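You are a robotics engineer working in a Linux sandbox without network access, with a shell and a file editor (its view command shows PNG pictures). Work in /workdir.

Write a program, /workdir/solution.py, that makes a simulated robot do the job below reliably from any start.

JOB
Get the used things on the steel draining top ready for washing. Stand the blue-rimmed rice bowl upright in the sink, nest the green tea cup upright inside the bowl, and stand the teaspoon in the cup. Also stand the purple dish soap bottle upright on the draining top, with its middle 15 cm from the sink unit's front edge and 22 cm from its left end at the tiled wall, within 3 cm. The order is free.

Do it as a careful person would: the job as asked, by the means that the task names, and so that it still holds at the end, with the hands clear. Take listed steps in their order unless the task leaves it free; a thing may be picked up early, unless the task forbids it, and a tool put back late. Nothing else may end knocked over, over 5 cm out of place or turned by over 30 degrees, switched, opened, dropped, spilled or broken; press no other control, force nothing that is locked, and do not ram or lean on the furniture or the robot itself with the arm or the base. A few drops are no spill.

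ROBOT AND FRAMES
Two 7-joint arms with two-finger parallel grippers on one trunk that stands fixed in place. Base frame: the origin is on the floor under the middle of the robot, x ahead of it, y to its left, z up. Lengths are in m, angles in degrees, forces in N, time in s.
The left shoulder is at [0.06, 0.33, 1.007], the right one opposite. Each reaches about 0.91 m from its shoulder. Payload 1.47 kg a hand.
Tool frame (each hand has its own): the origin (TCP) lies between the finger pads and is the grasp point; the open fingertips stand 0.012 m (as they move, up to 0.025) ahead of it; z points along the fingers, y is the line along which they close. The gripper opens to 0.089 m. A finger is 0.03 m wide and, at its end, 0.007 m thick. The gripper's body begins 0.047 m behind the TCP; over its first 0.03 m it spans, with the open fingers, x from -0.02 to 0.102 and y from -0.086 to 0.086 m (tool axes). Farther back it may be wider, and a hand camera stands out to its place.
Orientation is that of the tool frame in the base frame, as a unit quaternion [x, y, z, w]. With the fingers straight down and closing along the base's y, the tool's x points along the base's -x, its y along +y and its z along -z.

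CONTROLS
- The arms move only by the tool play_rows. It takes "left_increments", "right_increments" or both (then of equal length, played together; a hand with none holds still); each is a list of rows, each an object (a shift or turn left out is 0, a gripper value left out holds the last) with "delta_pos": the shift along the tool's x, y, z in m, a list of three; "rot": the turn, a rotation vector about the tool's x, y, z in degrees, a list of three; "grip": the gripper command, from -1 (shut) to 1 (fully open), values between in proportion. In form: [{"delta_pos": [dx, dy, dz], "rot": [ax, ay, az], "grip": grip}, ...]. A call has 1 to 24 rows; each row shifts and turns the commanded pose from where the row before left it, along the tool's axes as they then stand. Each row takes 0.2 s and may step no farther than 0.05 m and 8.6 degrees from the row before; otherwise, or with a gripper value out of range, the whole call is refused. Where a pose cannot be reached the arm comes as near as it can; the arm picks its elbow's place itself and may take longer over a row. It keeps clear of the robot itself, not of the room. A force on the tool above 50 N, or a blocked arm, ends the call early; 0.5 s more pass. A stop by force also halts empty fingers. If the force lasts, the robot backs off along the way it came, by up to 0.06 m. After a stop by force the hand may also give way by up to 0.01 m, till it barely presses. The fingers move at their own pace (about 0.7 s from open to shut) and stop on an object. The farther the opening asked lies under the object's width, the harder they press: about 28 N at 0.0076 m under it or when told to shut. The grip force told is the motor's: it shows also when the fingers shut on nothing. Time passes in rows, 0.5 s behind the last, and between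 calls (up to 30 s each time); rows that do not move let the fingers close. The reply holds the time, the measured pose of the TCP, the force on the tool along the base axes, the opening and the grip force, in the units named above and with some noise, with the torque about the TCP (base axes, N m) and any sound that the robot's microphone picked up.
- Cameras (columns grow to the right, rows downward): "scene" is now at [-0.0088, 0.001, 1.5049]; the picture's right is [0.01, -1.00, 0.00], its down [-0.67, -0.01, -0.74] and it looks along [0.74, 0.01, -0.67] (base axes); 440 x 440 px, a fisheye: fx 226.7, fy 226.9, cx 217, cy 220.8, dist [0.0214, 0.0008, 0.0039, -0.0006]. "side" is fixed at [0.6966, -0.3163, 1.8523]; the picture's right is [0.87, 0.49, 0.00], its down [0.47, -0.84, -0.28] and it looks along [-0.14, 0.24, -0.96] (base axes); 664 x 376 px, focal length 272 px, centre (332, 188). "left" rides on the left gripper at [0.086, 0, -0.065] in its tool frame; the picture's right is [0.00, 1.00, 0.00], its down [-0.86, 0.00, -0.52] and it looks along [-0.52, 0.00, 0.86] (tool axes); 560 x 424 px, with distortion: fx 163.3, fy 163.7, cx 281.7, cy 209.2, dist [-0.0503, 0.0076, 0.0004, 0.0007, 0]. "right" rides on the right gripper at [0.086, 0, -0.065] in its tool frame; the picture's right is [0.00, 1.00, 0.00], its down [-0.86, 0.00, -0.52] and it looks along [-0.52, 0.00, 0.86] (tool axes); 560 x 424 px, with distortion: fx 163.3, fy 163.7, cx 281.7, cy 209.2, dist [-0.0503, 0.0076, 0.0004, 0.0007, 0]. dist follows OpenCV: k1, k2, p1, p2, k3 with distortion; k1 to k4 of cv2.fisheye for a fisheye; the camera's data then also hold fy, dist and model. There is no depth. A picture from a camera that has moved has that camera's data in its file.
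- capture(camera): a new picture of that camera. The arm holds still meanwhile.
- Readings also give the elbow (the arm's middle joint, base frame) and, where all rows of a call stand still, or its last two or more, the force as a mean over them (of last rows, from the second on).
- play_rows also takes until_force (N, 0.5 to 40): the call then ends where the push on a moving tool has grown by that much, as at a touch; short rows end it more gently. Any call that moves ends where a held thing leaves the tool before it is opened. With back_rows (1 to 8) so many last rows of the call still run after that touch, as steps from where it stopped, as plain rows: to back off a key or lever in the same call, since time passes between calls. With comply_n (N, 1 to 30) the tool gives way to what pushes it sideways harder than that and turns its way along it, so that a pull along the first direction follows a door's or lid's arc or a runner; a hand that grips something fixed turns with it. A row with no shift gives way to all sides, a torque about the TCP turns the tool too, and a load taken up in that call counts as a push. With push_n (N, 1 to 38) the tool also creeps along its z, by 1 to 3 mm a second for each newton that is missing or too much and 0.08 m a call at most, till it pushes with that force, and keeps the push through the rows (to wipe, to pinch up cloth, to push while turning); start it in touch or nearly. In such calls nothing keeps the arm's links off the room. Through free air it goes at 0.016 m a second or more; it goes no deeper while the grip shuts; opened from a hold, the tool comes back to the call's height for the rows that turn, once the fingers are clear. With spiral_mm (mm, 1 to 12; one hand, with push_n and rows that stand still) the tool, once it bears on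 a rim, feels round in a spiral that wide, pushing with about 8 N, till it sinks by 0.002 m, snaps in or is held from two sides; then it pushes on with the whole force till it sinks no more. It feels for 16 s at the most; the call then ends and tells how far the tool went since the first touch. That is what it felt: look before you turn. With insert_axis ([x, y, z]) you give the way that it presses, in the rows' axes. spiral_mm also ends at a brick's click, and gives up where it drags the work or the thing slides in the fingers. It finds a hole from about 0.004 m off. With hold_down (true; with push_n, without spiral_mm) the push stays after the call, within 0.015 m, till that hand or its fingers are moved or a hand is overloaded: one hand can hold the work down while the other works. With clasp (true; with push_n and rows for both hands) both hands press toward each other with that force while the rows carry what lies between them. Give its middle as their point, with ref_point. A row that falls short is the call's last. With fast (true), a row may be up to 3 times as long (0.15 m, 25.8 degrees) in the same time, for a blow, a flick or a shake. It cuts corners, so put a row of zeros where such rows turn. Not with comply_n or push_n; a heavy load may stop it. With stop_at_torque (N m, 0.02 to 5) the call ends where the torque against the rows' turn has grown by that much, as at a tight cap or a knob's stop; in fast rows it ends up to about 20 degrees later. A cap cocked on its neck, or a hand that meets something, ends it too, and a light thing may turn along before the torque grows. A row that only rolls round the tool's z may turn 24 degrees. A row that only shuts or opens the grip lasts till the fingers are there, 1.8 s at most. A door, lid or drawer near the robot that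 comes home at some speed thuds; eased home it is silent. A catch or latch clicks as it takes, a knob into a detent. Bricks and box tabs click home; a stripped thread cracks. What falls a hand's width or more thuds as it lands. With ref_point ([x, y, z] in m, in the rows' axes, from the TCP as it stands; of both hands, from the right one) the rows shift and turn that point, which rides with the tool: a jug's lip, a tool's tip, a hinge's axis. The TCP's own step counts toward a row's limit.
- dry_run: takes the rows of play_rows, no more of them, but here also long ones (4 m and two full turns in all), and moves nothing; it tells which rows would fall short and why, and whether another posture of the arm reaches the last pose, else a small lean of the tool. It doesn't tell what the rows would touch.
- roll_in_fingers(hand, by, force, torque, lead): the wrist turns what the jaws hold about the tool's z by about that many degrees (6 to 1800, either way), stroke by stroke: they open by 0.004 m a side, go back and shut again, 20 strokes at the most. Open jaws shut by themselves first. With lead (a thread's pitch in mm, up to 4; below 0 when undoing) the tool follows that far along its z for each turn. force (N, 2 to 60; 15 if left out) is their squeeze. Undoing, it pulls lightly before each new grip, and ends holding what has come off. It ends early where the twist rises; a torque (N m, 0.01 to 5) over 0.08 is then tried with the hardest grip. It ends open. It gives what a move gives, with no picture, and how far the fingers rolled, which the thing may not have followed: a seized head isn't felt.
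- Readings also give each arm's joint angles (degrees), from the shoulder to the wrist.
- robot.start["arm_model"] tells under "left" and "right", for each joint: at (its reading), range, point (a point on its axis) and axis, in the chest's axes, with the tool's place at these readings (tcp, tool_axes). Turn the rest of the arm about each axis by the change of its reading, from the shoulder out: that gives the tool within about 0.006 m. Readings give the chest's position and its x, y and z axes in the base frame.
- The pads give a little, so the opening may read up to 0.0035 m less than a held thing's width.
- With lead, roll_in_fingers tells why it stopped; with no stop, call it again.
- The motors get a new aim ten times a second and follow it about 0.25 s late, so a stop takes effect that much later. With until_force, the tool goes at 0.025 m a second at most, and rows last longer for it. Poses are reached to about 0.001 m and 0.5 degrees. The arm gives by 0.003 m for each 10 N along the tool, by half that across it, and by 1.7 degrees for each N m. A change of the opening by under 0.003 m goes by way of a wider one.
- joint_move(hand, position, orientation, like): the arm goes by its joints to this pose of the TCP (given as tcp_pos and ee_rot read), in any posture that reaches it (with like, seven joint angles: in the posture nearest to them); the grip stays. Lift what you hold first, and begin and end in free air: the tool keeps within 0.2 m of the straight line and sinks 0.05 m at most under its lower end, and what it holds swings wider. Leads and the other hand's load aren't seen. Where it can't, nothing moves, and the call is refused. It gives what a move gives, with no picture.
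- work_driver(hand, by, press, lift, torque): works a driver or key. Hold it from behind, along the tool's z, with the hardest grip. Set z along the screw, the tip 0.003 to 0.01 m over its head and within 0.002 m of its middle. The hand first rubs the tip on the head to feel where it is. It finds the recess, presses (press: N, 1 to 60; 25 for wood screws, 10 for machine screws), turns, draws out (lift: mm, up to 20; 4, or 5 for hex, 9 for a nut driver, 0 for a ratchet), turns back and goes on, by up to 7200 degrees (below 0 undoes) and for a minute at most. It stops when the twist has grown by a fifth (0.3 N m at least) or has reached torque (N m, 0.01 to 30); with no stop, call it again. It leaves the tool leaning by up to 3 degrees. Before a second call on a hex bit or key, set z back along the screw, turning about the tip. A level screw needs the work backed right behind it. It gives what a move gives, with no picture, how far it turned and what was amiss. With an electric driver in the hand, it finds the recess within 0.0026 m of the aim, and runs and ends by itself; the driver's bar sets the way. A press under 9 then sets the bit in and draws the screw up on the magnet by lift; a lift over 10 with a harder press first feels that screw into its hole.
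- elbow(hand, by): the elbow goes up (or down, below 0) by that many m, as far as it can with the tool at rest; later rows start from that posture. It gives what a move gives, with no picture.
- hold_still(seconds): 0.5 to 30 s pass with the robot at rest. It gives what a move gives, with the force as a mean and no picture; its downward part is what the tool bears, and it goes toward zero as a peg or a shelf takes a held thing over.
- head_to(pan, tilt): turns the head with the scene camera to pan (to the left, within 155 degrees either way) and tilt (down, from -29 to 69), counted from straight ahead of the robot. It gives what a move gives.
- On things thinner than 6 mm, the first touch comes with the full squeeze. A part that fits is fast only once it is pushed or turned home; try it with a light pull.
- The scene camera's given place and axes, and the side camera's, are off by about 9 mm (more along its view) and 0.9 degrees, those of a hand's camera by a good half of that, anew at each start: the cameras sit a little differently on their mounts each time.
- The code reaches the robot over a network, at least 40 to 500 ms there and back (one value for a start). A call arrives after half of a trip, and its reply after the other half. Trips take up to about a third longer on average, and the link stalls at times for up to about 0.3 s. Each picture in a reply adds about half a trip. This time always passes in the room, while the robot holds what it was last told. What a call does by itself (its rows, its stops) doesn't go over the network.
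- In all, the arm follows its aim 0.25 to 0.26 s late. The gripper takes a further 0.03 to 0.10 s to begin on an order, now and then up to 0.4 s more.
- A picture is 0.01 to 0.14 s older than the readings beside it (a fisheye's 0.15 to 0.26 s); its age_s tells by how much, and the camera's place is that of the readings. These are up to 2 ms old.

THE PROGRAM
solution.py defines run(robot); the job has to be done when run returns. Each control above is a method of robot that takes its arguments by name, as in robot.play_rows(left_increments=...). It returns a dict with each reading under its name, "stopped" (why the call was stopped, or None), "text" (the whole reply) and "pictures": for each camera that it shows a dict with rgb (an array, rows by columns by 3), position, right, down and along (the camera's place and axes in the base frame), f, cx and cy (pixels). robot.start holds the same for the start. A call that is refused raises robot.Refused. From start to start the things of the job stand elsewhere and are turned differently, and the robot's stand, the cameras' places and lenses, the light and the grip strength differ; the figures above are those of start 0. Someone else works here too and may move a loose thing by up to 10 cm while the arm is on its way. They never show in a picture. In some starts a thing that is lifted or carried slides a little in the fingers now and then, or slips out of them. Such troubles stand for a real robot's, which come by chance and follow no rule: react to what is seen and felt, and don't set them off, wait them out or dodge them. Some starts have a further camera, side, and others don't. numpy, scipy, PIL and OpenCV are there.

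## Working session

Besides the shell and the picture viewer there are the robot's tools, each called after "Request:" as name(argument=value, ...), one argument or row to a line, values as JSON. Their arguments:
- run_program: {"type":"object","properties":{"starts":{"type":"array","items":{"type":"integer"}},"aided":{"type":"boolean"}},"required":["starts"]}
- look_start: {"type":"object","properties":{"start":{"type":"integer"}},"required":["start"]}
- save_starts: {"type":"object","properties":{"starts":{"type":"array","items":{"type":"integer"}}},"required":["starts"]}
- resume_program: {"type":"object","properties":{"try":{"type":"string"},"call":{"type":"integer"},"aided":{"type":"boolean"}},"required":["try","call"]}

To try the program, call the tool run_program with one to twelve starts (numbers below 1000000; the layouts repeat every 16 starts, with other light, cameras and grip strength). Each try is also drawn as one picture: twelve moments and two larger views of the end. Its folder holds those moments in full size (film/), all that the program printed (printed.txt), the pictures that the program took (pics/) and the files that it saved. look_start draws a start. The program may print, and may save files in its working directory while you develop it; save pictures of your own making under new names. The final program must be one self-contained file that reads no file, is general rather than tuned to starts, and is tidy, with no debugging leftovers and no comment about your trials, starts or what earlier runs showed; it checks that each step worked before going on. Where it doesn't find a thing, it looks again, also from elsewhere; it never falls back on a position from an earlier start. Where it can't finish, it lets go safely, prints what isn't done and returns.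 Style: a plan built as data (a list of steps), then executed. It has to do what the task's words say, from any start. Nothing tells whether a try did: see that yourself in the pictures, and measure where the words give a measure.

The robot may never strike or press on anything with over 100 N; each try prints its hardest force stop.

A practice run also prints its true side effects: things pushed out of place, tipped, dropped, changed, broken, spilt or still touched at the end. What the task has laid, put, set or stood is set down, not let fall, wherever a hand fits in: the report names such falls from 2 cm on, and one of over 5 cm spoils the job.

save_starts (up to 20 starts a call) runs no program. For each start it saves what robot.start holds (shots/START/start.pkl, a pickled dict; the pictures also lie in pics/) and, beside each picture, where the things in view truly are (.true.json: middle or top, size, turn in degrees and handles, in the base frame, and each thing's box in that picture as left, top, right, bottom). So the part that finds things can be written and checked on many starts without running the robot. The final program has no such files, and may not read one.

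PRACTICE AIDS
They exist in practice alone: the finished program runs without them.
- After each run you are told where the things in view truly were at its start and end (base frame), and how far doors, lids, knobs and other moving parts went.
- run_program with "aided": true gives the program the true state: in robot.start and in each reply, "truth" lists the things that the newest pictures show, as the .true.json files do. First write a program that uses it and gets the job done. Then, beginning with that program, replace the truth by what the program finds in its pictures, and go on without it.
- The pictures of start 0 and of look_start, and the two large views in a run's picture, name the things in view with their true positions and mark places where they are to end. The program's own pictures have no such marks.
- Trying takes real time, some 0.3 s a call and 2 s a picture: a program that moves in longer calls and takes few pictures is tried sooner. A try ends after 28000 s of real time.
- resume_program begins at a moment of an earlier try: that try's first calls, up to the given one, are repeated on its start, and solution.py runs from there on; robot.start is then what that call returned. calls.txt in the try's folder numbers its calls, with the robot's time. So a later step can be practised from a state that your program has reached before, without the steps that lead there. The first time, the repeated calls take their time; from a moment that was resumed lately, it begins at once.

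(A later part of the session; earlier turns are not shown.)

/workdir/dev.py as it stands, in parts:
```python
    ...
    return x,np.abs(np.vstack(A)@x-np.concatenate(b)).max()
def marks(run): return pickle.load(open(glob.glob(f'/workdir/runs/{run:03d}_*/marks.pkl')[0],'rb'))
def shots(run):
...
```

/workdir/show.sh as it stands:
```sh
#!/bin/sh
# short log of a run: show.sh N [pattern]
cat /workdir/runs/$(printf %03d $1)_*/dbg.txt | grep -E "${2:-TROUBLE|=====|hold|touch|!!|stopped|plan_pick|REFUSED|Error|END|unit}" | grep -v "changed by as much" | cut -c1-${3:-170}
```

Request:
run_program(
  starts=[0,2,3,4],
  aided=true,
)

```text
start 0: the program crashed; ended at 436 s after 221 calls; force stops 0; side effects: none; picture: runs/008_start0/film.png
truly, at the start (base frame, m): used rice bowl middle [0.495, 0.213, 0.831], turned -95.0 degrees; sink bowl top [0.59, -0.146, 0.64], turned -90.0 degrees; tea cup middle [0.625, 0.22, 0.839], turned -101.0 degrees; teaspoon middle [0.408, 0.428, 0.802], turned -140.0 degrees; dish soap bottle middle [0.781, -0.453, 0.894], turned -5.0 degrees; draining top top [0.55, 0.32, 0.8], turned -90.0 degrees; heater outlet lever middle [0.652, -0.124, 0.94], turned to 0.0 degrees (shut 0.0, open 70.0); heater outlet hose middle [0.711, -0.021, 0.988], turned to 0.0 degrees (shut 0.0, open 40.0); heater ignition button middle [0.738, 0.05, 1.093], slid to -0.0 (shut 0.0, open 0.005); heater temperature dial middle [0.753, 0.05, 1.093], turned to 100.0 degrees (shut 0.0, open 200.0); net sponge middle [0.515, -0.472, 1.163], turned -85.0 degrees; heater capacity slider middle [0.782, 0.083, 1.018], slid to 0.032 (shut 0.0, open 0.032)
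truly, at the end (base frame, m): used rice bowl middle [0.516, -0.105, 0.671], turned -77.0 degrees; sink bowl top [0.59, -0.146, 0.64], turned -90.0 degrees; tea cup middle [0.516, -0.105, 0.687], turned -105.0 degrees; teaspoon middle [0.511, -0.126, 0.711], turned 76.0 degrees; dish soap bottle middle [0.496, 0.271, 0.894], turned 83.0 degrees; draining top top [0.55, 0.32, 0.8], turned -90.0 degrees; heater ignition button middle [0.738, 0.05, 1.093], slid to -0.0 (shut 0.0, open 0.005); heater outlet hose middle [0.711, -0.021, 0.988], turned to 0.0 degrees (shut 0.0, open 40.0); heater temperature dial middle [0.753, 0.05, 1.093], turned to 100.0 degrees (shut 0.0, open 200.0); spare gas cock middle [0.8, 0.333, 0.897], turned to 0.0 degrees (shut 0.0, open 90.0); drain lid middle [0.75, 0.418, 0.813], turned -65.0 degrees
truly, parts that move: heater outlet lever turns from 0 (shut) to 70 (open) degrees: 0 at the start, 0 to 0 on the way, 0 at the end; heater outlet hose turns from 0 (shut) to 40 (open) degrees: 0 at the start, 0 to 0 on the way, 0 at the end; heater ignition button slides from 0 (shut) to 5 (open) mm: -0 at the start, -0 to -0 on the way, -0 at the end; heater temperature dial turns from 0 (shut) to 200 (open) degrees: 100 at the start, 100 to 100 on the way, 100 at the end; heater capacity slider slides from 0 (shut) to 32 (open) mm: 32 at the start, 32 to 32 on the way, 32 at the end; cold tap spout turns from 0 (shut) to 100 (open) degrees: 0 at the start, 0 to 0 on the way, 0 at the end; cold tap handle turns from 0 (shut) to 150 (open) degrees: 0 at the start, 0 to 0 on the way, 0 at the end; heater water valve turns from 0 (shut) to 180 (open) degrees: 180 at the start, 180 to 180 on the way, 180 at the end
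stand the spoon in the cup: no clear way to the spoon
Traceback (most recent call last):
  File "solution.py", line 1709, in run
    try: _run(r)
         ~~~~^^^
  File "solution.py", line 1645, in run
    park(arm)
    ~~~~^^^^^
  File "solution.py", line 1567, in park
    arm.go_to_one_of(shift(spots) @ tool_attitude(heading, 0), 3 * (x - y - z), "the resting place")
    ~~~~~~~~~~~~~~~~^^^^^^^^^^^^^^^^^^^^^^^^^^^^^^^^^^^^^^^^^^^^^^^^^^^^^^^^^^^^^^^^^^^^^^^^^^^^^^^^
  File "solution.py", line 924, in go_to_one_of
    self.travel(Rehearsal.starting_at(self, tools[usable], costs[usable], self.bearing).best(what).start)
    ~~~~~~~~~~~^^^^^^^^^^^^^^^^^^^^^^^^^^^^^^^^^^^^^^^^^^^^^^^^^^^^^^^^^^^^^^^^^^^^^^^^^^^^^^^^^^^^^^^^^^
  File "solution.py", line 931, in travel
    self.joint_move(goal)
    ~~~~~~~~~~~~~~~^^^^^^
  File "solution.py", line 938, in joint_move
    stopped = self.world.call(
              ~~~~~~~~~~~~~~~^
  File "solution.py", line 1086, in call
    raise Trouble(f"{control} was refused: {refusal}") from None
<run_path>.Trouble: joint_move was refused: it found no way there; nothing moved

start 2: the program ran to its end; ended at 479 s after 305 calls; force stops 0; side effects: none; picture: runs/008_start2/film.png
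truly, at the start (base frame, m): used rice bowl middle [0.471, 0.423, 0.831], turned -81.0 degrees; sink bowl top [0.64, -0.146, 0.64], turned -90.0 degrees; tea cup middle [0.757, 0.245, 0.839], turned 8.0 degrees; teaspoon middle [0.578, 0.287, 0.802], turned -3.0 degrees; dish soap bottle middle [0.845, -0.455, 0.894], turned -107.0 degrees; draining top top [0.6, 0.32, 0.8], turned -90.0 degrees; heater outlet lever middle [0.702, -0.124, 0.94], turned to 0.0 degrees (shut 0.0, open 70.0); net sponge middle [0.565, -0.472, 1.163], turned -85.0 degrees; heater outlet hose middle [0.761, -0.021, 0.988], turned to 0.0 degrees (shut 0.0, open 40.0); heater ignition button middle [0.788, 0.05, 1.093], slid to -0.0 (shut 0.0, open 0.005)
truly, at the end (base frame, m): used rice bowl middle [0.566, -0.099, 0.671], turned -144.0 degrees; sink bowl top [0.64, -0.146, 0.64], turned -90.0 degrees; tea cup middle [0.566, -0.098, 0.687], turned -54.0 degrees; teaspoon middle [0.545, 0.314, 0.802], turned 89.0 degrees; dish soap bottle middle [0.558, 0.266, 0.897], turned -9.0 degrees; draining top top [0.6, 0.32, 0.8], turned -90.0 degrees; net sponge middle [0.565, -0.472, 1.163], turned -85.0 degrees
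truly, parts that move: heater outlet lever turns from 0 (shut) to 70 (open) degrees: 0 at the start, 0 to 0 on the way, 0 at the end; heater outlet hose turns from 0 (shut) to 40 (open) degrees: 0 at the start, 0 to 0 on the way, 0 at the end; heater ignition button slides from 0 (shut) to 5 (open) mm: -0 at the start, -0 to -0 on the way, -0 at the end; cold tap spout turns from 0 (shut) to 100 (open) degrees: 0 at the start, 0 to 0 on the way, 0 at the end; cold tap handle turns from 0 (shut) to 150 (open) degrees: 0 at the start, 0 to 0 on the way, 0 at the end; heater water valve turns from 0 (shut) to 180 (open) degrees: 180 at the start, 180 to 180 on the way, 180 at the end; heater temperature dial turns from 0 (shut) to 200 (open) degrees: 100 at the start, 100 to 100 on the way, 100 at the end; heater capacity slider slides from 0 (shut) to 32 (open) mm: 32 at the start, 32 to 32 on the way, 32 at the end
Not done: stand the spoon in the cup

start 3: the program ran to its end; ended at 605 s after 291 calls; force stops 0; side effects: dish soap tipped; dish soap was dropped, not set down; picture: runs/008_start3/film.png
truly, at the start (base frame, m): used rice bowl middle [0.3, 0.35, 0.831], turned 82.0 degrees; sink bowl top [0.49, -0.146, 0.64], turned -90.0 degrees; tea cup middle [0.516, 0.236, 0.839], turned 146.0 degrees; teaspoon middle [0.42, 0.449, 0.802], turned 178.0 degrees; dish soap bottle middle [0.525, -0.468, 0.894], turned 146.0 degrees; draining top top [0.45, 0.32, 0.8], turned -90.0 degrees; heater ignition button middle [0.638, 0.05, 1.093], slid to -0.0 (shut 0.0, open 0.005); heater temperature dial middle [0.653, 0.05, 1.093], turned to 100.0 degrees (shut 0.0, open 200.0); heater outlet hose middle [0.611, -0.022, 0.988], turned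 to 0.0 degrees (shut 0.0, open 40.0); heater outlet lever middle [0.552, -0.124, 0.94], turned to 0.0 degrees (shut 0.0, open 70.0); heater capacity slider middle [0.682, 0.083, 1.018], slid to 0.032 (shut 0.0, open 0.032); heater gas cock middle [0.7, 0.42, 1.007], turned to 90.0 degrees (shut 0.0, open 90.0); heater water valve middle [0.745, -0.131, 1.049], turned to 180.0 degrees (shut 0.0, open 180.0); cold tap handle middle [0.745, -0.185, 1.042], turned to 0.0 degrees (shut 0.0, open 150.0); spare gas cock middle [0.7, 0.332, 0.897], turned to 0.0 degrees (shut 0.0, open 90.0); heater battery drawer middle [0.729, 0.225, 1.076], slid to 0.0 (shut 0.0, open 0.085)
truly, at the end (base frame, m): used rice bowl middle [0.414, -0.102, 0.671], turned 19.0 degrees; sink bowl top [0.49, -0.146, 0.64], turned -90.0 degrees; tea cup middle [0.414, -0.101, 0.687], turned 131.0 degrees; teaspoon middle [0.425, 0.457, 0.802], turned 165.0 degrees; dish soap bottle middle [0.577, -0.26, 0.66], turned 157.0 degrees; draining top top [0.45, 0.32, 0.8], turned -90.0 degrees; net sponge middle [0.414, -0.472, 1.163], turned -85.0 degrees
truly, parts that move: heater ignition button slides from 0 (shut) to 5 (open) mm: -0 at the start, -0 to -0 on the way, -0 at the end; heater temperature dial turns from 0 (shut) to 200 (open) degrees: 100 at the start, 100 to 100 on the way, 100 at the end; heater outlet hose turns from 0 (shut) to 40 (open) degrees: 0 at the start, 0 to 0 on the way, 0 at the end; heater outlet lever turns from 0 (shut) to 70 (open) degrees: 0 at the start, 0 to 0 on the way, 0 at the end; heater capacity slider slides from 0 (shut) to 32 (open) mm: 32 at the start, 32 to 32 on the way, 32 at the end; heater gas cock turns from 0 (shut) to 90 (open) degrees: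 90 at the start, 90 to 90 on the way, 90 at the end; heater water valve turns from 0 (shut) to 180 (open) degrees: 180 at the start, 180 to 180 on the way, 180 at the end; cold tap handle turns from 0 (shut) to 150 (open) degrees: 0 at the start, 0 to 0 on the way, 0 at the end
stand the spoon in the cup: the fingers did not get hold of the spoon
stand the spoon in the cup: the spoon is not to be seen where it was
stand the spoon in the cup: the spoon is not to be seen where it was
stand the spoon in the cup: the spoon is not to be seen where it was
stand the spoon in the cup: the spoon is not to be seen where it was
stand the spoon in the cup: the spoon is not to be seen where it was
stand the soap on the draining top: the bottle is not where it was
stand the soap on the draining top: the bottle is not where it was
stand the soap on the draining top: the right arm did not arrive: stopped in row 2 (right hand): the held thing left the tool; the commanded pose is now the measured one
stand the soap on the draining top: no clear way to take the bottle
stand the soap on the draining top: no clear way to take the bottle
stand the soap on the draining top: no clear way to take the bottle
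Not done: stand the soap on the draining top

start 4: the program ran to its end; ended at 392 s after 174 calls; force stops 0; side effects: none; picture: runs/008_start4/film.png
truly, at the start (base frame, m): used rice bowl middle [0.399, 0.344, 0.831], turned -140.0 degrees; sink bowl top [0.54, -0.146, 0.64], turned -90.0 degrees; tea cup middle [0.507, 0.191, 0.839], turned 177.0 degrees; teaspoon middle [0.594, 0.261, 0.802], turned -179.0 degrees; dish soap bottle middle [0.637, -0.474, 0.894], turned 12.0 degrees; draining top top [0.5, 0.32, 0.8], turned -90.0 degrees; heater ignition button middle [0.688, 0.05, 1.093], slid to -0.0 (shut 0.0, open 0.005); heater temperature dial middle [0.703, 0.05, 1.093], turned to 100.0 degrees (shut 0.0, open 200.0); heater outlet hose middle [0.661, -0.022, 0.988], turned to 0.0 degrees (shut 0.0, open 40.0); heater outlet lever middle [0.602, -0.124, 0.94], turned to 0.0 degrees (shut 0.0, open 70.0); heater capacity slider middle [0.732, 0.083, 1.018], slid to 0.032 (shut 0.0, open 0.032); microfibre cloth middle [0.673, 0.334, 1.404], its own corners [[0.601, 0.297, 1.324], [0.741, 0.356, 1.332], [0.74, 0.372, 1.337], [0.594, 0.318, 1.341]], 9% lying open; microfibre cloth middle [0.672, 0.334, 1.408], its own corners [[0.616, 0.276, 1.33], [0.74, 0.352, 1.329], [0.73, 0.376, 1.332], [0.594, 0.338, 1.34]], 15% lying open; heater gas cock middle [0.75, 0.42, 1.007], turned to 90.0 degrees (shut 0.0, open 90.0); heater battery drawer middle [0.779, 0.225, 1.076], slid to 0.0 (shut 0.0, open 0.085); heater water valve middle [0.795, -0.131, 1.049], turned to 180.0 degrees (shut 0.0, open 180.0)
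truly, at the end (base frame, m): used rice bowl middle [0.465, -0.103, 0.671], turned -165.0 degrees; sink bowl top [0.54, -0.146, 0.64], turned -90.0 degrees; tea cup middle [0.466, -0.103, 0.687], turned 164.0 degrees; teaspoon middle [0.594, 0.261, 0.802], turned -179.0 degrees; dish soap bottle middle [0.445, 0.271, 0.894], turned 120.0 degrees; draining top top [0.5, 0.32, 0.8], turned -90.0 degrees; net sponge middle [0.464, -0.472, 1.163], turned -85.0 degrees
truly, parts that move: heater ignition button slides from 0 (shut) to 5 (open) mm: -0 at the start, -0 to -0 on the way, -0 at the end; heater temperature dial turns from 0 (shut) to 200 (open) degrees: 100 at the start, 100 to 100 on the way, 100 at the end; heater outlet hose turns from 0 (shut) to 40 (open) degrees: 0 at the start, 0 to 0 on the way, 0 at the end; heater outlet lever turns from 0 (shut) to 70 (open) degrees: 0 at the start, 0 to 0 on the way, 0 at the end; heater capacity slider slides from 0 (shut) to 32 (open) mm: 32 at the start, 32 to 32 on the way, 32 at the end; heater gas cock turns from 0 (shut) to 90 (open) degrees: 90 at the start, 90 to 90 on the way, 90 at the end; heater battery drawer slides from 0 (shut) to 85 (open) mm: 0 at the start, 0 to 0 on the way, 0 at the end; heater water valve turns from 0 (shut) to 180 (open) degrees: 180 at the start, 180 to 180 on the way, 180 at the end
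nest the cup in the bowl: the cup is not where it was
stand the spoon in the cup: the spoon is not to be seen where it was
stand the spoon in the cup: the spoon is not to be seen where it was
stand the spoon in the cup: the spoon is not to be seen where it was
stand the spoon in the cup: the spoon is not to be seen where it was
stand the spoon in the cup: the spoon is not to be seen where it was
stand the spoon in the cup: the spoon is not to be seen where it was
Not done: stand the spoon in the cup
```

```bash
cd /workdir; sed -i 's#runs/$(printf %03d $1)_\*/#runs/$(printf %03d ${1%_*})_start${1\#*_}/#' show.sh; sed -i "s#def load(run): .*#def rdir(run): a,b=str(run).split('_') if '_' in str(run) else (run,'*'); return glob.glob(f'/workdir/runs/{int(a):03d}_start{b}')[0]\ndef load(run): return pickle.load(open(rdir(run)+'/log.pkl','rb'))#; s#glob.glob(f'/workdir/runs/{run:03d}_\*/marks.pkl')\[0\]#rdir(run)+'/marks.pkl'#" dev.py; for s in 0 2; do echo == $s; ./show.sh 8_$s 'TROUBLE|hold|touch|!!|stopped|plan_pick|REFUSED|unit' 150; done
```

```text
== 0
[  0    0.0] unit [0.3421, -0.0029, 0.0] h1 t0 yaw 1.10 0.46 0.4s
[ 14   22.8] unit [0.3443, -0.0021, 0.0] h0 t0 yaw 0.20 0.43 0.2s
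[ 17   46.7] plan_pick left bowl 7.4s ('cost 0.00', '[0.4573, 0.1742, 0.8573] h-45 t156', [2.0, -11.0, 32.0, 138.0, -24.0, 49.0, 4.0])
[ 30   71.9] hold bowl 0.98 open 0.0082 in grip [0.2, -0.6, 2.3] [-4.0, 3.4, -1.5]
[ 36   83.4] hold bowl 1.00 open 0.0082 in grip [0.2, -0.6, 2.5] [-4.0, 3.6, -1.5]
[ 40   90.5] hold bowl 0.98 open 0.0082 in grip [0.5, -0.8, 2.1] [-4.0, 3.3, -1.2]
[ 42   94.8]    touch True -0.001
[ 50  104.8] plan_pick left cup 9.2s ('cost 0.00', '[0.623, 0.2169, 0.87] h35 t180', [10.0, 21.0, 2.0, 94.0, -1.0, 65.0, 47.0])
[ 63  132.4] hold cup 0.88 open 0.0646 in grip [2.1, 1.1, 0.7] [1.1, 0.3, 0.5]
[ 69  144.2] hold cup 0.98 open 0.0646 in grip [1.0, 0.6, -0.1] [0.3, 0.5, 1.6]
[ 73  151.4] hold cup 0.98 open 0.0646 in grip [0.5, 0.2, -0.6] [-0.0, 0.9, 1.6]
[ 75  155.1]    touch True 0.0011
[ 83  164.1] plan_pick left spoon 0.8s None
[ 83  164.1] plan_pick left spoon 10.8s ('cost 1.60', '[0.4308, 0.4424, 0.8306] h-143 t159', [-47.0, -29.0, 42.0, 157.0, 5.0, 32.0, -153.0])
[ 89  191.5] pick_up TROUBLE Trouble no clear way to the spoon
[ 89  191.5] plan_pick left spoon 0.9s None
[ 89  191.5] plan_pick left spoon 5.2s ('cost 1.60', '[0.4312, 0.4436, 0.8306] h-141 t159', [-56.0, -33.0, 51.0, 156.0, 15.0, 33.0, -159.0])
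[100  212.6] hold spoon 0.88 open 0.009 in grip [0.9, -0.8, 0.3] [0.2, -0.2, 2.1]
[100  212.6] set_down TROUBLE NoRoute no clear way to carry the spoon
[103  216.0] hold spoon 0.85 open 0.009 in grip [0.6, -0.8, 0.4] [0.3, -1.2, 2.2]
[110  237.7] hold spoon 0.77 open 0.009 in grip [-0.5, -2.1, -1.7] [0.3, -2.2, 2.3]
[114  243.4] hold spoon 0.91 open 0.009 in grip [0.1, -2.0, -1.4] [0.3, -2.2, 2.3]
[116  248.0]    touch True 0.0009
[125  265.6] plan_pick left spoon 5.1s ('cost 0.08', '[0.4943, 0.2171, 0.8291] h91 t150', [8.0, 16.0, 25.0, 112.0, -32.0, 75.0, 139.0])
[138  291.7] hold spoon 0.96 open 0.0096 in grip [-0.4, -0.5, 0.3] [2.1, -0.5, -0.5]
[138  291.7] set_down TROUBLE NoRoute no clear way to carry the spoon
[141  295.9] hold spoon 0.94 open 0.0096 in grip [-0.6, -0.5, 0.2] [2.0, -1.0, -0.6]
[146  301.7] hold spoon 0.86 open 0.0096 in grip [-0.2, -2.5, -0.3] [3.1, -1.0, 0.7]
[150  307.7] hold spoon 0.94 open 0.0096 in grip [-0.8, -1.6, 0.6] [3.6, -1.0, -0.2]
[152  312.8]    touch True -0.0001
[157  318.2] plan_pick left spoon 5.5s ('cost 0.08', '[0.4938, 0.2131, 0.8291] h90 t150', [27.0, 15.0, 4.0, 112.0, -28.0, 72.0, 135.0])
[168  339.1] hold spoon 0.94 open 0.0096 in grip [0.1, -0.6, 0.6] [2.1, 1.0, -0.5]
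[174  351.4] hold spoon 0.74 open 0.0096 in grip [-1.2, 0.1, 1.5] [3.9, -1.0, -1.9]
[178  359.4] hold spoon 0.35 open 0.0096 in grip [-1.2, 0.1, 1.5] [3.9, -1.0, -1.9]
[180  364.3]    touch True -0.0032
[191  382.7] plan_pick right bottle 2.8s ('cost 0.80', '[0.7765, -0.4426, 0.9765] h-63 t120', [7.0, 32.0, 3.0, 83.0, -69.0, 66.0, 106.0])
[203  404.7] hold bottle 0.53 open 0.0276 in grip [-1.6, -1.8, 2.1] [0.7, 0.1, 1.7]
[209  419.8] hold bottle 0.56 open 0.0276 in grip [-2.9, -0.4, -0.7] [0.5, -1.5, 3.4]
[213  424.1] hold bottle 0.56 open 0.0276 in grip [-3.5, -0.4, -1.9] [0.5, -1.5, 4.0]
[215  428.1]    touch True 0.003
[220  434.1] REFUSED joint_move it found no way there; nothing moved
    stopped = self.world.call(
        orientation=Rotation.from_matrix(target[:3, :3]).as_quat().tolist())["stopped"]
== 2
[  0    0.0] unit [0.393, 0.0022, 0.0] h0 t0 yaw 0.20 0.49 0.4s
[ 13   21.2] unit [0.3945, 0.0008, 0.0] h0 t0 yaw 0.00 0.45 0.2s
[ 16   32.1] plan_pick left bowl 7.1s ('cost 0.00', '[0.5019, 0.3777, 0.8573] h33 t156', [16.0, 12.0, -11.0, 110.0, -17.0, 74.0, 46.0])
[ 28   55.4] hold bowl 0.98 open 0.007 in grip [1.6, 2.2, 0.9] [-3.6, -2.2, 0.2]
[ 34   68.5] hold bowl 1.00 open 0.007 in grip [1.9, 2.3, 1.1] [-4.1, -2.6, 0.8]
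[ 38   75.2] hold bowl 1.00 open 0.007 in grip [1.4, 2.5, 0.6] [-4.0, -2.5, 0.9]
[ 40   78.8]    touch True 0.0005
[ 55   98.1] plan_pick left cup 4.3s ('cost 0.20', '[0.757, 0.2458, 0.8676] h153 t160', [4.0, 30.0, 0.0, 88.0, 11.0, 44.0, 151.0])
[ 68  119.7] hold cup 1.00 open 0.0623 in grip [-3.4, 1.1, -0.2] [0.1, 0.3, -0.2]
[ 74  130.6] hold cup 1.00 open 0.0623 in grip [-2.5, 1.0, -0.5] [-0.0, 0.3, 0.4]
[ 78  137.1] hold cup 0.98 open 0.0623 in grip [-0.6, 0.6, -0.8] [-0.2, 0.2, 0.5]
[ 80  140.5]    touch True 0.0009
[ 88  149.2] plan_pick left spoon 3.9s ('cost 0.37', '[0.5685, 0.2883, 0.8275] h-3 t168', [22.0, 3.0, -17.0, 130.0, 1.0, 35.0, 1.0])
[ 99  173.7] hold spoon 0.90 open 0.0089 in grip [1.1, 0.3, 0.7] [0.6, 0.5, -0.4]
[ 99  173.7] set_down TROUBLE NoRoute no clear way to carry the spoon
[102  177.1] hold spoon 0.84 open 0.0089 in grip [1.1, 0.3, 0.7] [0.6, 0.5, -0.4]
[107  189.3] hold spoon 0.74 open 0.0089 in grip [0.1, -0.4, 1.5] [1.0, -1.5, 0.2]
[111  194.4] hold spoon 0.73 open 0.0089 in grip [0.9, -0.6, 1.7] [3.2, -0.5, -0.3]
[113  199.5]    touch True -0.0009
[118  204.6] plan_pick left spoon 3.3s ('cost 0.08', '[0.544, 0.2174, 0.8291] h89 t150', [7.0, 24.0, 24.0, 102.0, -36.0, 77.0, 136.0])
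[129  222.7] hold spoon 0.92 open 0.0094 in grip [1.1, -0.6, 1.1] [2.1, 1.5, -0.5]
[129  222.7] set_down TROUBLE NoRoute no clear way to carry the spoon
[132  225.8] hold spoon 0.92 open 0.0094 in grip [2.7, 0.2, 2.5] [1.0, 3.0, -0.5]
[137  231.2] hold spoon 0.85 open 0.0094 in grip [2.7, -0.7, 2.5] [2.1, 3.0, -0.5]
[141  236.4] hold spoon 0.89 open 0.0094 in grip [2.7, -0.7, 2.5] [2.1, 3.0, -0.5]
[143  241.3]    touch True -0.0022
[148  246.2] plan_pick left spoon 3.7s ('cost 0.08', '[0.5449, 0.2235, 0.8285] h90 t160', [9.0, 17.0, 15.0, 109.0, -25.0, 66.0, 126.0])
[159  264.0] hold spoon 0.90 open 0.0094 in grip [1.1, -0.6, 0.9] [1.9, -0.5, -0.9]
[159  264.0] set_down TROUBLE NoRoute no clear way to carry the spoon
[162  267.5] hold spoon 0.90 open 0.0094 in grip [1.1, -0.6, 0.9] [1.9, -0.5, -0.9]
[167  273.0] hold spoon 0.88 open 0.0094 in grip [0.9, -0.2, 0.8] [1.0, -1.0, -1.3]
[171  278.3] hold spoon 0.90 open 0.0094 in grip [1.1, -0.4, 0.9] [1.5, -0.5, -1.1]
[173  282.9]    touch True -0.0006
[178  287.8] plan_pick left spoon 3.4s ('cost 0.08', '[0.5436, 0.2174, 0.8291] h90 t150', [10.0, 23.0, 22.0, 102.0, -35.0, 76.0, 136.0])
[189  305.3] hold spoon 0.93 open 0.0095 in grip [1.8, -0.2, 1.6] [0.7, 1.0, -0.2]
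[189  305.3] set_down TROUBLE NoRoute no clear way to carry the spoon
[192  308.5] hold spoon 0.93 open 0.0095 in grip [2.0, -0.4, 1.7] [1.4, 1.5, -0.3]
[197  313.8] hold spoon 0.83 open 0.0095 in grip [2.6, -1.6, 1.9] [1.6, 2.0, 0.3]
[201  318.7] hold spoon 0.89 open 0.0095 in grip [2.9, -0.6, 2.7] [2.0, 2.5, -0.5]
[203  323.4]    touch True -0.0022
[208  328.4] plan_pick left spoon 3.2s ('cost 0.08', '[0.5453, 0.2228, 0.8285] h89 t160', [11.0, 17.0, 13.0, 109.0, -24.0, 66.0, 126.0])
[219  345.7] hold spoon 0.91 open 0.0096 in grip [0.5, 0.7, 0.7] [-0.3, -1.0, -0.6]
[219  345.7] set_down TROUBLE NoRoute no clear way to carry the spoon
[222  349.1] hold spoon 0.90 open 0.0096 in grip [0.5, 0.7, 0.7] [-0.3, -1.0, -0.6]
[227  354.2] hold spoon 0.90 open 0.0096 in grip [0.5, 0.7, 0.7] [-0.3, -1.0, -0.6]
[231  359.2] hold spoon 0.91 open 0.0096 in grip [0.5, 0.7, 0.7] [-0.3, -1.0, -0.6]
[233  363.7]    touch True -0.0002
[238  368.6] plan_pick left spoon 3.3s ('cost 0.08', '[0.5465, 0.2221, 0.8285] h90 t160', [25.0, 16.0, -3.0, 109.0, -20.0, 64.0, 123.0])
[249  386.0] hold spoon 0.90 open 0.0094 in grip [2.0, 0.5, 0.6] [0.2, 1.5, -0.5]
[249  386.0] set_down TROUBLE NoRoute no clear way to carry the spoon
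[252  389.5] hold spoon 0.91 open 0.0094 in grip [2.0, 0.7, 0.6] [-0.3, 1.5, -0.6]
[257  395.4] hold spoon 0.82 open 0.0094 in grip [2.0, 0.7, 0.6] [-0.3, 1.5, -0.6]
[261  400.6] hold spoon 0.91 open 0.0094 in grip [1.1, 0.5, 0.9] [0.2, 1.0, -0.5]
[263  405.2]    touch True -0.0006
[274  421.6] plan_pick right bottle 1.9s ('cost 0.80', '[0.84, -0.4446, 0.9765] h-65 t120', [10.0, 49.0, -0.0, 57.0, -63.0, 69.0, 96.0])
[286  441.4] hold bottle 0.61 open 0.0277 in grip [2.4, -4.9, -2.1] [2.2, 1.6, -9.0]
[293  457.2] hold bottle 0.68 open 0.0277 in grip [3.7, -3.8, 0.2] [1.1, 1.8, -11.7]
[297  464.9] hold bottle 0.69 open 0.0277 in grip [3.4, -4.2, 0.3] [1.7, 1.7, -12.5]
[299  469.1]    touch True 0.0042
```

```bash
cd /workdir; ./show.sh 8_3 . 150 | awk '/plan_pick right/{f=1} f' | head -64
```

```text
[229  498.5] plan_pick right bottle 3.6s ('cost 0.80', '[0.5264, -0.4544, 0.9765] h94 t120', [-0.0, 5.0, 19.0, 119.0, -59.0, 85.0, -55.0])
[230  504.2] width [0.044] -> 0.0441 0.0 [-1.1, 1.7, -0.3]
[233  506.9] study bottle True 0.6s
[233  506.9]       bottle [0.5238, -0.4675, 0.8] h-27 t0 d5.6 err [-1.2, 0.5, 0.5] true yaw 146.0 tilt 0
[233  506.9] pick_up TROUBLE Moved the bottle is not where it was
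[233  506.9] plan_pick right bottle 3.1s ('cost 0.80', '[0.5235, -0.4568, 0.9765] h92 t120', [4.0, 6.0, 14.0, 117.0, -58.0, 87.0, -54.0])
[234  511.8] width [0.044] -> 0.0441 0.0 [0.3, -0.2, -0.1]
[237  513.9] study bottle True 0.6s
[237  513.9]       bottle [0.5238, -0.4661, 0.8] h-27 t0 d5.4 err [-1.2, 1.9, 0.5] true yaw 146.0 tilt 0
[239  519.9] feel False left [-1.1, 0.4, -0.8] [0.2, 0.1, 0.1]
[241  521.0] study bottle True 0.6s
[241  521.0]       bottle [0.5264, -0.4526, 0.8] h-57 t0 d3.0 err [1.4, 15.4, 0.5] true yaw 146.0 tilt 0
[242  522.9] width [0.044, 0.044] -> 0.0441 0.0 [0.0, -0.4, -0.5]
[243  524.4] pick_up TROUBLE Moved the bottle is not where it was
[247  530.6] study bottle True 2.0s
[247  530.6]       bottle [0.5246, -0.4677, 0.8] h147 t0 d4.5 err [-0.4, 0.3, 0.5] true yaw 146.0 tilt 0
[247  530.6] plan_pick right bottle 3.3s ('cost 0.80', '[0.5252, -0.457, 0.9765] h-92 t120', [12.0, 10.0, 6.0, 111.0, -55.0, 90.0, 127.0])
[248  537.0] width [0.044] -> 0.0441 0.0 [0.0, -0.1, 0.6]
[251  539.4] study bottle True 1.1s
[251  539.4]       bottle [0.5241, -0.4682, 0.8] h148 t0 d4.9 err [-0.9, -0.2, 0.5] true yaw 146.0 tilt 0
[253  546.0] feel False left [0.4, -0.1, -0.1] [0.0, 0.0, -0.5]
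[255  547.1] study bottle True 1.3s
[255  547.1]       bottle [0.5238, -0.4676, 0.8] h145 t0 d3.7 err [-1.2, 0.4, 0.5] true yaw 146.0 tilt 0
[256  550.1] width [0.03, 0.0] -> 0.0278 20.5 [0.2, 0.1, -0.9]
[256  550.1] pick_up ok
[259  552.3] study None False 0.4s
[259  552.3]       bottle [0.5183, -0.4647, 0.8135] h145 t2 dinf err [-4.0, 1.3, 2.0] true yaw 146.0 tilt 0
[259  552.3] hold bottle 0.56 open 0.0278 in grip [-1.5, -1.3, -1.7] [0.3, 1.5, 2.4]
[261  555.9]   stopped: stopped in row 2 (right hand): the held thing left the tool; the commanded pose is now the measured one
[261  555.9]   !! heard: thud
[261  555.9]   !! stopped in row 2 (right hand): the held thing left the tool; the commanded pose is now the measured one
[261  555.9] set_down TROUBLE Trouble the right arm did not arrive: stopped in row 2 (right hand): the held thing left the tool; the commanded pose is
[262  557.3] width [0.008, 0.044] -> 0.044 0.0 [0.6, 0.3, 0.2]
[267  563.4] study bottle True 0.8s
[267  563.4]       bottle [0.5405, -0.3487, 0.66] h156 t90 d6.1 err [1.3, -2.1, 0.0] true yaw 157.0 tilt 90
[267  563.4] plan_pick right bottle 0.1s None
[267  563.4] plan_pick right bottle 0.1s None
[269  568.8] plan_pick left bottle 0.1s None
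[269  568.8] plan_pick left bottle 0.1s None
[274  575.2] study bottle True 0.6s
[274  575.2]       bottle [0.5404, -0.3466, 0.66] h157 t90 d4.3 err [0.1, 0.5, 0.0] true yaw 157.0 tilt 90
[274  575.2] plan_pick right bottle 0.0s None
[274  575.2] plan_pick right bottle 0.1s None
[276  580.6] plan_pick left bottle 0.1s None
[276  580.6] plan_pick left bottle 0.1s None
[281  587.2] study bottle True 0.7s
[281  587.2]       bottle [0.5399, -0.3465, 0.66] h156 t90 d4.4 err [-0.1, 0.4, 0.0] true yaw 157.0 tilt 90
[281  587.2] plan_pick right bottle 0.0s None
[281  587.2] plan_pick right bottle 0.0s None
[284  593.6] plan_pick left bottle 0.1s None
[284  593.6] plan_pick left bottle 0.1s None
[288  599.3] study bottle True 0.6s
[288  599.3]       bottle [0.5399, -0.3466, 0.66] h157 t90 d4.4 err [-0.2, 0.5, 0.0] true yaw 157.0 tilt 90
[288  599.3] ===== stand the soap on the draining top False
[291  605.4] END
```

```bash
cd /workdir && ls && wc -l src/*.py && cat src/10_geometry.py src/20_room.py src/25_things.py
```

```text
__pycache__
cal6.pkl
caps.txt
carve.py
carve2.py
dev.py
exp
hullview.py
kin.py
mk.sh
pics
runs
shots
show.sh
solution.py
src
start0
tools.py
  144 src/10_geometry.py
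   57 src/20_room.py
   83 src/25_things.py
  126 src/30_arm.py
  108 src/40_view.py
  278 src/45_finding.py
  263 src/50_motion.py
  214 src/60_world.py
  228 src/70_handling.py
  144 src/80_plan.py
 1645 total
"""Stack the used bowl, cup and spoon in the sink and stand the soap on the draining top.

Lengths are in metres. Poses are 4 x 4 matrices in the base frame, often many of them stacked.
"""
import copy
import itertools
from collections import namedtuple

import cv2
import numpy as np
from scipy import ndimage
from scipy.optimize import least_squares
from scipy.spatial import cKDTree
from scipy.spatial.transform import Rotation


class Trouble(Exception):
    """Something did not go as planned; the step may be tried again."""


class Moved(Trouble):
    """A thing is not where it was when the move was planned."""


class NoRoute(Trouble):
    """A held thing cannot be carried where it should go."""


# ---------------------------------------------------------------- geometry

AHEAD, LEFT, UP = np.eye(3)


def unit(v):
    return v / np.linalg.norm(v, axis=-1, keepdims=True)


def pose(rotation=np.eye(3), position=np.zeros(3)):
    rotation, position = np.asarray(rotation, float), np.asarray(position, float)
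    out = np.zeros(np.broadcast_shapes(rotation.shape[:-2], position.shape[:-1]) + (4, 4))
    out[..., :3, :3], out[..., :3, 3], out[..., 3, 3] = rotation, position, 1.0
    return out


def shift(vector):
    return pose(position=vector)


def turn(axis, degrees):
    """Pose that turns about an axis through the origin."""
    vector = np.radians(np.asarray(degrees, float))[..., None] * axis
    return pose(Rotation.from_rotvec(vector).as_matrix())


def nudge(values):
    """Pose from a shift and a rotation vector in degrees."""
    return pose(Rotation.from_rotvec(values[..., 3:], degrees=True).as_matrix(), values[..., :3])


def inverse(frame):
    return np.linalg.inv(frame)


def carry(frame, points):
    """Points of one frame in its parent's axes; a stack of frames gives a stack of point lists."""
    origin = frame[:3, 3] if frame.ndim == 2 else frame[..., None, :3, 3]
    return np.asarray(points, float) @ np.swapaxes(frame[..., :3, :3], -1, -2) + origin


def difference(start, end):
    """Shift and rotation vector, in base axes, that lead from start to end."""
    rotation = end[..., :3, :3] @ np.swapaxes(start[..., :3, :3], -1, -2)
    return end[..., :3, 3] - start[..., :3, 3], Rotation.from_matrix(rotation).as_rotvec()


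def apart(start, end):
    """Distance and angle in degrees between poses."""
    move, spin = difference(start, end)
    return np.linalg.norm(move, axis=-1), np.degrees(np.linalg.norm(spin, axis=-1))


def blend(start, end, share):
    move, spin = difference(start, end)
    return pose(Rotation.from_rotvec(spin * share).as_matrix() @ start[..., :3, :3],
                start[..., :3, 3] + move * share)


def tilt_of(frame):
    return np.degrees(np.arccos(np.clip(frame[..., 2, 2], -1, 1)))


def heading_of(vector):
    return np.degrees(np.arctan2(vector[1], vector[0]))


def tool_attitude(heading, lean, roll=0.0):
    """Fingers down with the camera toward heading, then leant toward the camera and rolled.

    With a lean above 0 the fingers point toward the heading and the camera is on top.
    """
    return turn(UP, heading) @ turn(AHEAD, roll) @ turn(LEFT, -np.asarray(lean)) @ turn(AHEAD, 180)


def combinations(*choices):
    """Every combination of the choices, as one array per choice."""
    return np.array(list(itertools.product(*choices)), float).T


def circle(radius, height, count=48):
    angle = np.linspace(0, 2 * np.pi, count, endpoint=False)
    return np.stack([radius * np.cos(angle), radius * np.sin(angle), np.full(count, height)], 1)


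def rounded(points, half):
    """A ring of points pulled apart into a rectangle with round corners."""
    return points + np.sign(np.round(points, 9)) * [*half, 0]


def corners_of(xs, ys, zs):
    return combinations(xs, ys, zs).T


def box_distance(points, low, high):
    outside = np.maximum(np.asarray(low) - points, points - np.asarray(high))
    return np.linalg.norm(np.maximum(outside, 0), axis=-1) + np.minimum(outside.max(-1), 0)


def cylinder_distance(points, start, end, radius):
    start, end = np.asarray(start, float), np.asarray(end, float)
    offset = points - (start + end) / 2
    along = offset @ unit(end - start)
    side = np.sqrt(np.maximum((offset ** 2).sum(-1) - along ** 2, 0)) - radius
    cap = np.abs(along) - np.linalg.norm(end - start) / 2
    return np.hypot(np.maximum(side, 0), np.maximum(cap, 0)) + np.minimum(np.maximum(side, cap), 0)


def shell_distance(points, profile, half):
    """Distance from a wall, twice half thick, turned about z from a profile of radii and heights."""
    flat = np.stack([np.hypot(points[..., 0], points[..., 1]), points[..., 2]], -1)[..., None, :] - profile[:-1]
    along = np.diff(profile, axis=0)
    share = np.clip((flat * along).sum(-1) / (along ** 2).sum(-1), 0, 1)
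    return np.linalg.norm(flat - share[..., None] * along, axis=-1).min(-1) - half


# ---------------------------------------------------------------- the sink unit and its fittings
# Unit frame: origin on the floor under the middle of the front edge, x to the back, y to the left.

TOP, SINK_FLOOR = 0.80, 0.64
LEFT_END, RIGHT_END, DEPTH = 0.494, -0.5, 0.55
SINK_MIDDLE, SINK_HALF = np.array([0.245, -0.146]), np.array([0.198, 0.294])
SINK_CORNER, SINK_TAPER = 0.10, 0.035
DRAIN, DRAIN_RADIUS = np.array([0.291, -0.147, 0.635]), 0.0842
LID, LID_RADIUS = np.array([0.403, 0.418, TOP]), 0.073
FITTING_BOXES = [
    ((0.485, -0.5, 0.7), (0.6, 0.5, 0.89)),         # back ledge
    ((0.415, -0.05, 1.005), (0.6, 0.245, 1.40)),    # water heater
    ((0.385, 0.015, 1.055), (0.42, 0.085, 1.13)),   # its dial
    ((0.43, 0.09, 0.87), (0.6, 0.5, 1.04)),         # gas hose and cocks
    ((0.465, -0.23, 0.90), (0.6, 0.09, 1.07)),      # tap and water valve
    ((0.13, -0.5, 1.085), (0.21, -0.445, 1.31)),    # sponge on its hook
    ((0.30, 0.26, 1.26), (0.6, 0.42, 1.55)),        # cloth
    ((0.05, 0.22, 1.41), (0.6, 0.5, 1.55)),         # its rail
]
FITTING_CYLINDERS = [
    ((0.44, 0.115, 0.95), (0.385, 0.075, 1.005), 0.02),     # outlet hose
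    ((0.395, 0.09, 0.997), (0.355, -0.005, 1.044), 0.022),
    ((0.36, 0.01, 1.042), (0.33, -0.115, 1.036), 0.022),
    ((0.329, -0.115, 1.04), (0.329, -0.115, 0.893), 0.033),  # its head and lever
    ((0.48, -0.175, 0.922), (0.375, -0.293, 0.91), 0.026),  # spout
    (LID, LID + 0.028 * UP, LID_RADIUS),
]
ROBOT_BOXES = [((-0.25, -0.46, 0.0), (0.2, 0.46, 0.745))]
ROBOT_CYLINDERS = [((-0.07, 0, 0.7), (-0.07, 0, 1.45), 0.05), ((-0.05, 0, 1.38), (-0.05, 0, 1.65), 0.11)]


def inside_sink(points):
    """How far points of the unit frame lie inside the sink's side walls; below 0 outside."""
    narrowing = SINK_TAPER * np.clip((TOP - points[..., 2]) / (TOP - SINK_FLOOR), 0, 1)
    corner = np.abs(points[..., :2] - SINK_MIDDLE) - SINK_HALF + SINK_CORNER
    outside = np.linalg.norm(np.maximum(corner, 0), axis=-1) + np.minimum(corner.max(-1), 0)
    return SINK_CORNER - outside - narrowing


def surface_distance(points):
    """Distance of unit-frame points from the top and the sink's floor and sides."""
    height = points[..., 2] - TOP
    free = np.maximum(inside_sink(points), -points[..., 0])
    beside = np.where(free > 0, np.hypot(free, np.maximum(height, 0)), np.maximum(height, free))
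    return np.minimum(beside, points[..., 2] - SINK_FLOOR)


def fitting_distance(points):
    """Distance of unit-frame points from the walls and all that is fixed to them."""
    nearest = np.minimum(np.minimum(LEFT_END - points[..., 1], points[..., 1] - RIGHT_END), DEPTH - points[..., 0])
    for box in FITTING_BOXES:
        nearest = np.minimum(nearest, box_distance(points, *box))
    for cylinder in FITTING_CYLINDERS:
        nearest = np.minimum(nearest, cylinder_distance(points, *cylinder))
    return nearest


# ---------------------------------------------------------------- the things of the job
# A thing's frame has its origin under its middle and z up as it normally stands or lies.

FINGER_MARGIN = 0.003       # room to keep round the fingers and what they hold

# How a coloured thing shows: the points that its outline runs round, the weights of red, green and
# blue that bring its colour out, and how that colour runs from inside the outline to outside it.
Look = namedtuple("Look", "hull colour profile")
RIM, EDGE = (-0.6, 1, -0.4), (1, 0, -1)


class Thing:
    """What a thing looks like, what room it takes, how it can rest, and where it was last seen."""

    def __init__(self, name, parts, balls, rests, look=None):
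        self.name, self.parts, self.rests, self.look = name, parts, rests, look
        self.spheres = np.array([(*centre, radius, FINGER_MARGIN) for ring, radius in balls for centre in ring])
        self.middle = (self.spheres[:, :3].min(0) + self.spheres[:, :3].max(0)) / 2
        self.pose, self.doubt = None, np.inf

    @property
    def centre(self):
        return carry(self.pose, self.middle)

    def distance(self, points):
        local = carry(inverse(self.pose), points)
        return np.min([measure(local, *sizes) for measure, *sizes in self.parts], axis=0)

    def lowest(self, places):
        """Height of its lowest point at each of these poses."""
        return (carry(places, self.spheres[:, :3])[..., 2] - self.spheres[:, 3]).min(-1)

    def carried(self, in_hand):
        """Its spheres in the tool frame."""
        return np.column_stack([carry(in_hand, self.spheres[:, :3]), self.spheres[:, 3:]])


def dish(name, colour, outside, floor, lying):
    """An open round dish from its outer profile of radii and heights."""
    wall = np.vstack([(0, floor - 0.002), (outside[1][0] - 0.004, floor - 0.002), np.subtract(outside[2:], (0.002, 0))])
    balls = [(circle(radius - 0.004, max(height - 0.003, 0.005), 12), 0.004) for radius, height in outside[::2]]
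    rim = circle(wall[-1, 0], wall[-1, 1] - 0.0005)
    return Thing(name, [(shell_distance, wall, 0.002)], balls, [np.eye(4), lying], Look(rim, colour, RIM))


BOWL_FLOOR, CUP_FLOOR = 0.008, 0.008
BOWL_RIM, CUP_RIM = (0.0578, 0.06), (0.0328, 0.078)
CAP_HEIGHT, CAP_RADIUS, BOTTLE_HALF = 0.16, 0.013, (0.029, 0.02)
SPOON_TIP, SPOON_END = np.array([0.066, 0, 0.007]), np.array([-0.063, 0, 0.001])


def rice_bowl():
    outside = [(0.023, 0.005), (0.0374, 0.018), (0.0435, 0.03), (0.051, 0.045), BOWL_RIM]
    return dish("bowl", (-5, 0, 5), outside, BOWL_FLOOR, shift(0.061 * UP) @ turn(AHEAD, 180))


def tea_cup():
    outside = [(0.0246, 0.004), (0.0268, 0.012), (0.030, 0.04), (0.0315, 0.058), CUP_RIM]
    return dish("cup", (-6, 12, -6), outside, CUP_FLOOR, shift(0.027 * UP) @ turn(AHEAD, 85.5))


def soap_bottle():
    x, y = BOTTLE_HALF
    parts = [(box_distance, (-x, -y, 0), (x, y, 0.15)), (cylinder_distance, 0.15 * UP, 0.17 * UP, CAP_RADIUS),
             (cylinder_distance, 0.17 * UP, 0.189 * UP, 0.0055)]
    balls = [(corners_of((-0.022, 0.022), (-0.013, 0.013), np.linspace(0.008, 0.143, 6)), 0.007),
             (np.outer((0.16, 0.18), UP), 0.011)]
    hull = np.vstack([rounded(circle(radius, height, 16), (0.0212, 0.0114))
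                      for radius, height in ((0.002, 0), (0.005, 0.004), (0.005, 0.143), (0.002, 0.148))])
    rests = [np.eye(4), shift(y * UP) @ turn(AHEAD, 90), shift(x * UP) @ turn(LEFT, 90)]
    return Thing("bottle", parts, balls, rests, Look(hull, (2, -4, 2), EDGE))


def teaspoon():
    parts = [(box_distance, (-0.063, -0.005, 0), (-0.01, 0.005, 0.004)),
             (box_distance, (-0.01, -0.003, 0), (0.024, 0.003, 0.007)),
             (box_distance, (0.024, -0.013, 0), (0.066, 0.013, 0.008))]
    balls = [(np.linspace((-0.06, 0, 0.004), (0.02, 0, 0.005), 9), 0.003),
             ([(0.045, -0.009, 0.005), (0.045, 0.009, 0.005), (0.056, -0.005, 0.005), (0.056, 0.005, 0.005),
               (0.033, 0, 0.005), (0.062, 0, 0.005)], 0.003)]
    return Thing("spoon", parts, balls, [np.eye(4)])
```

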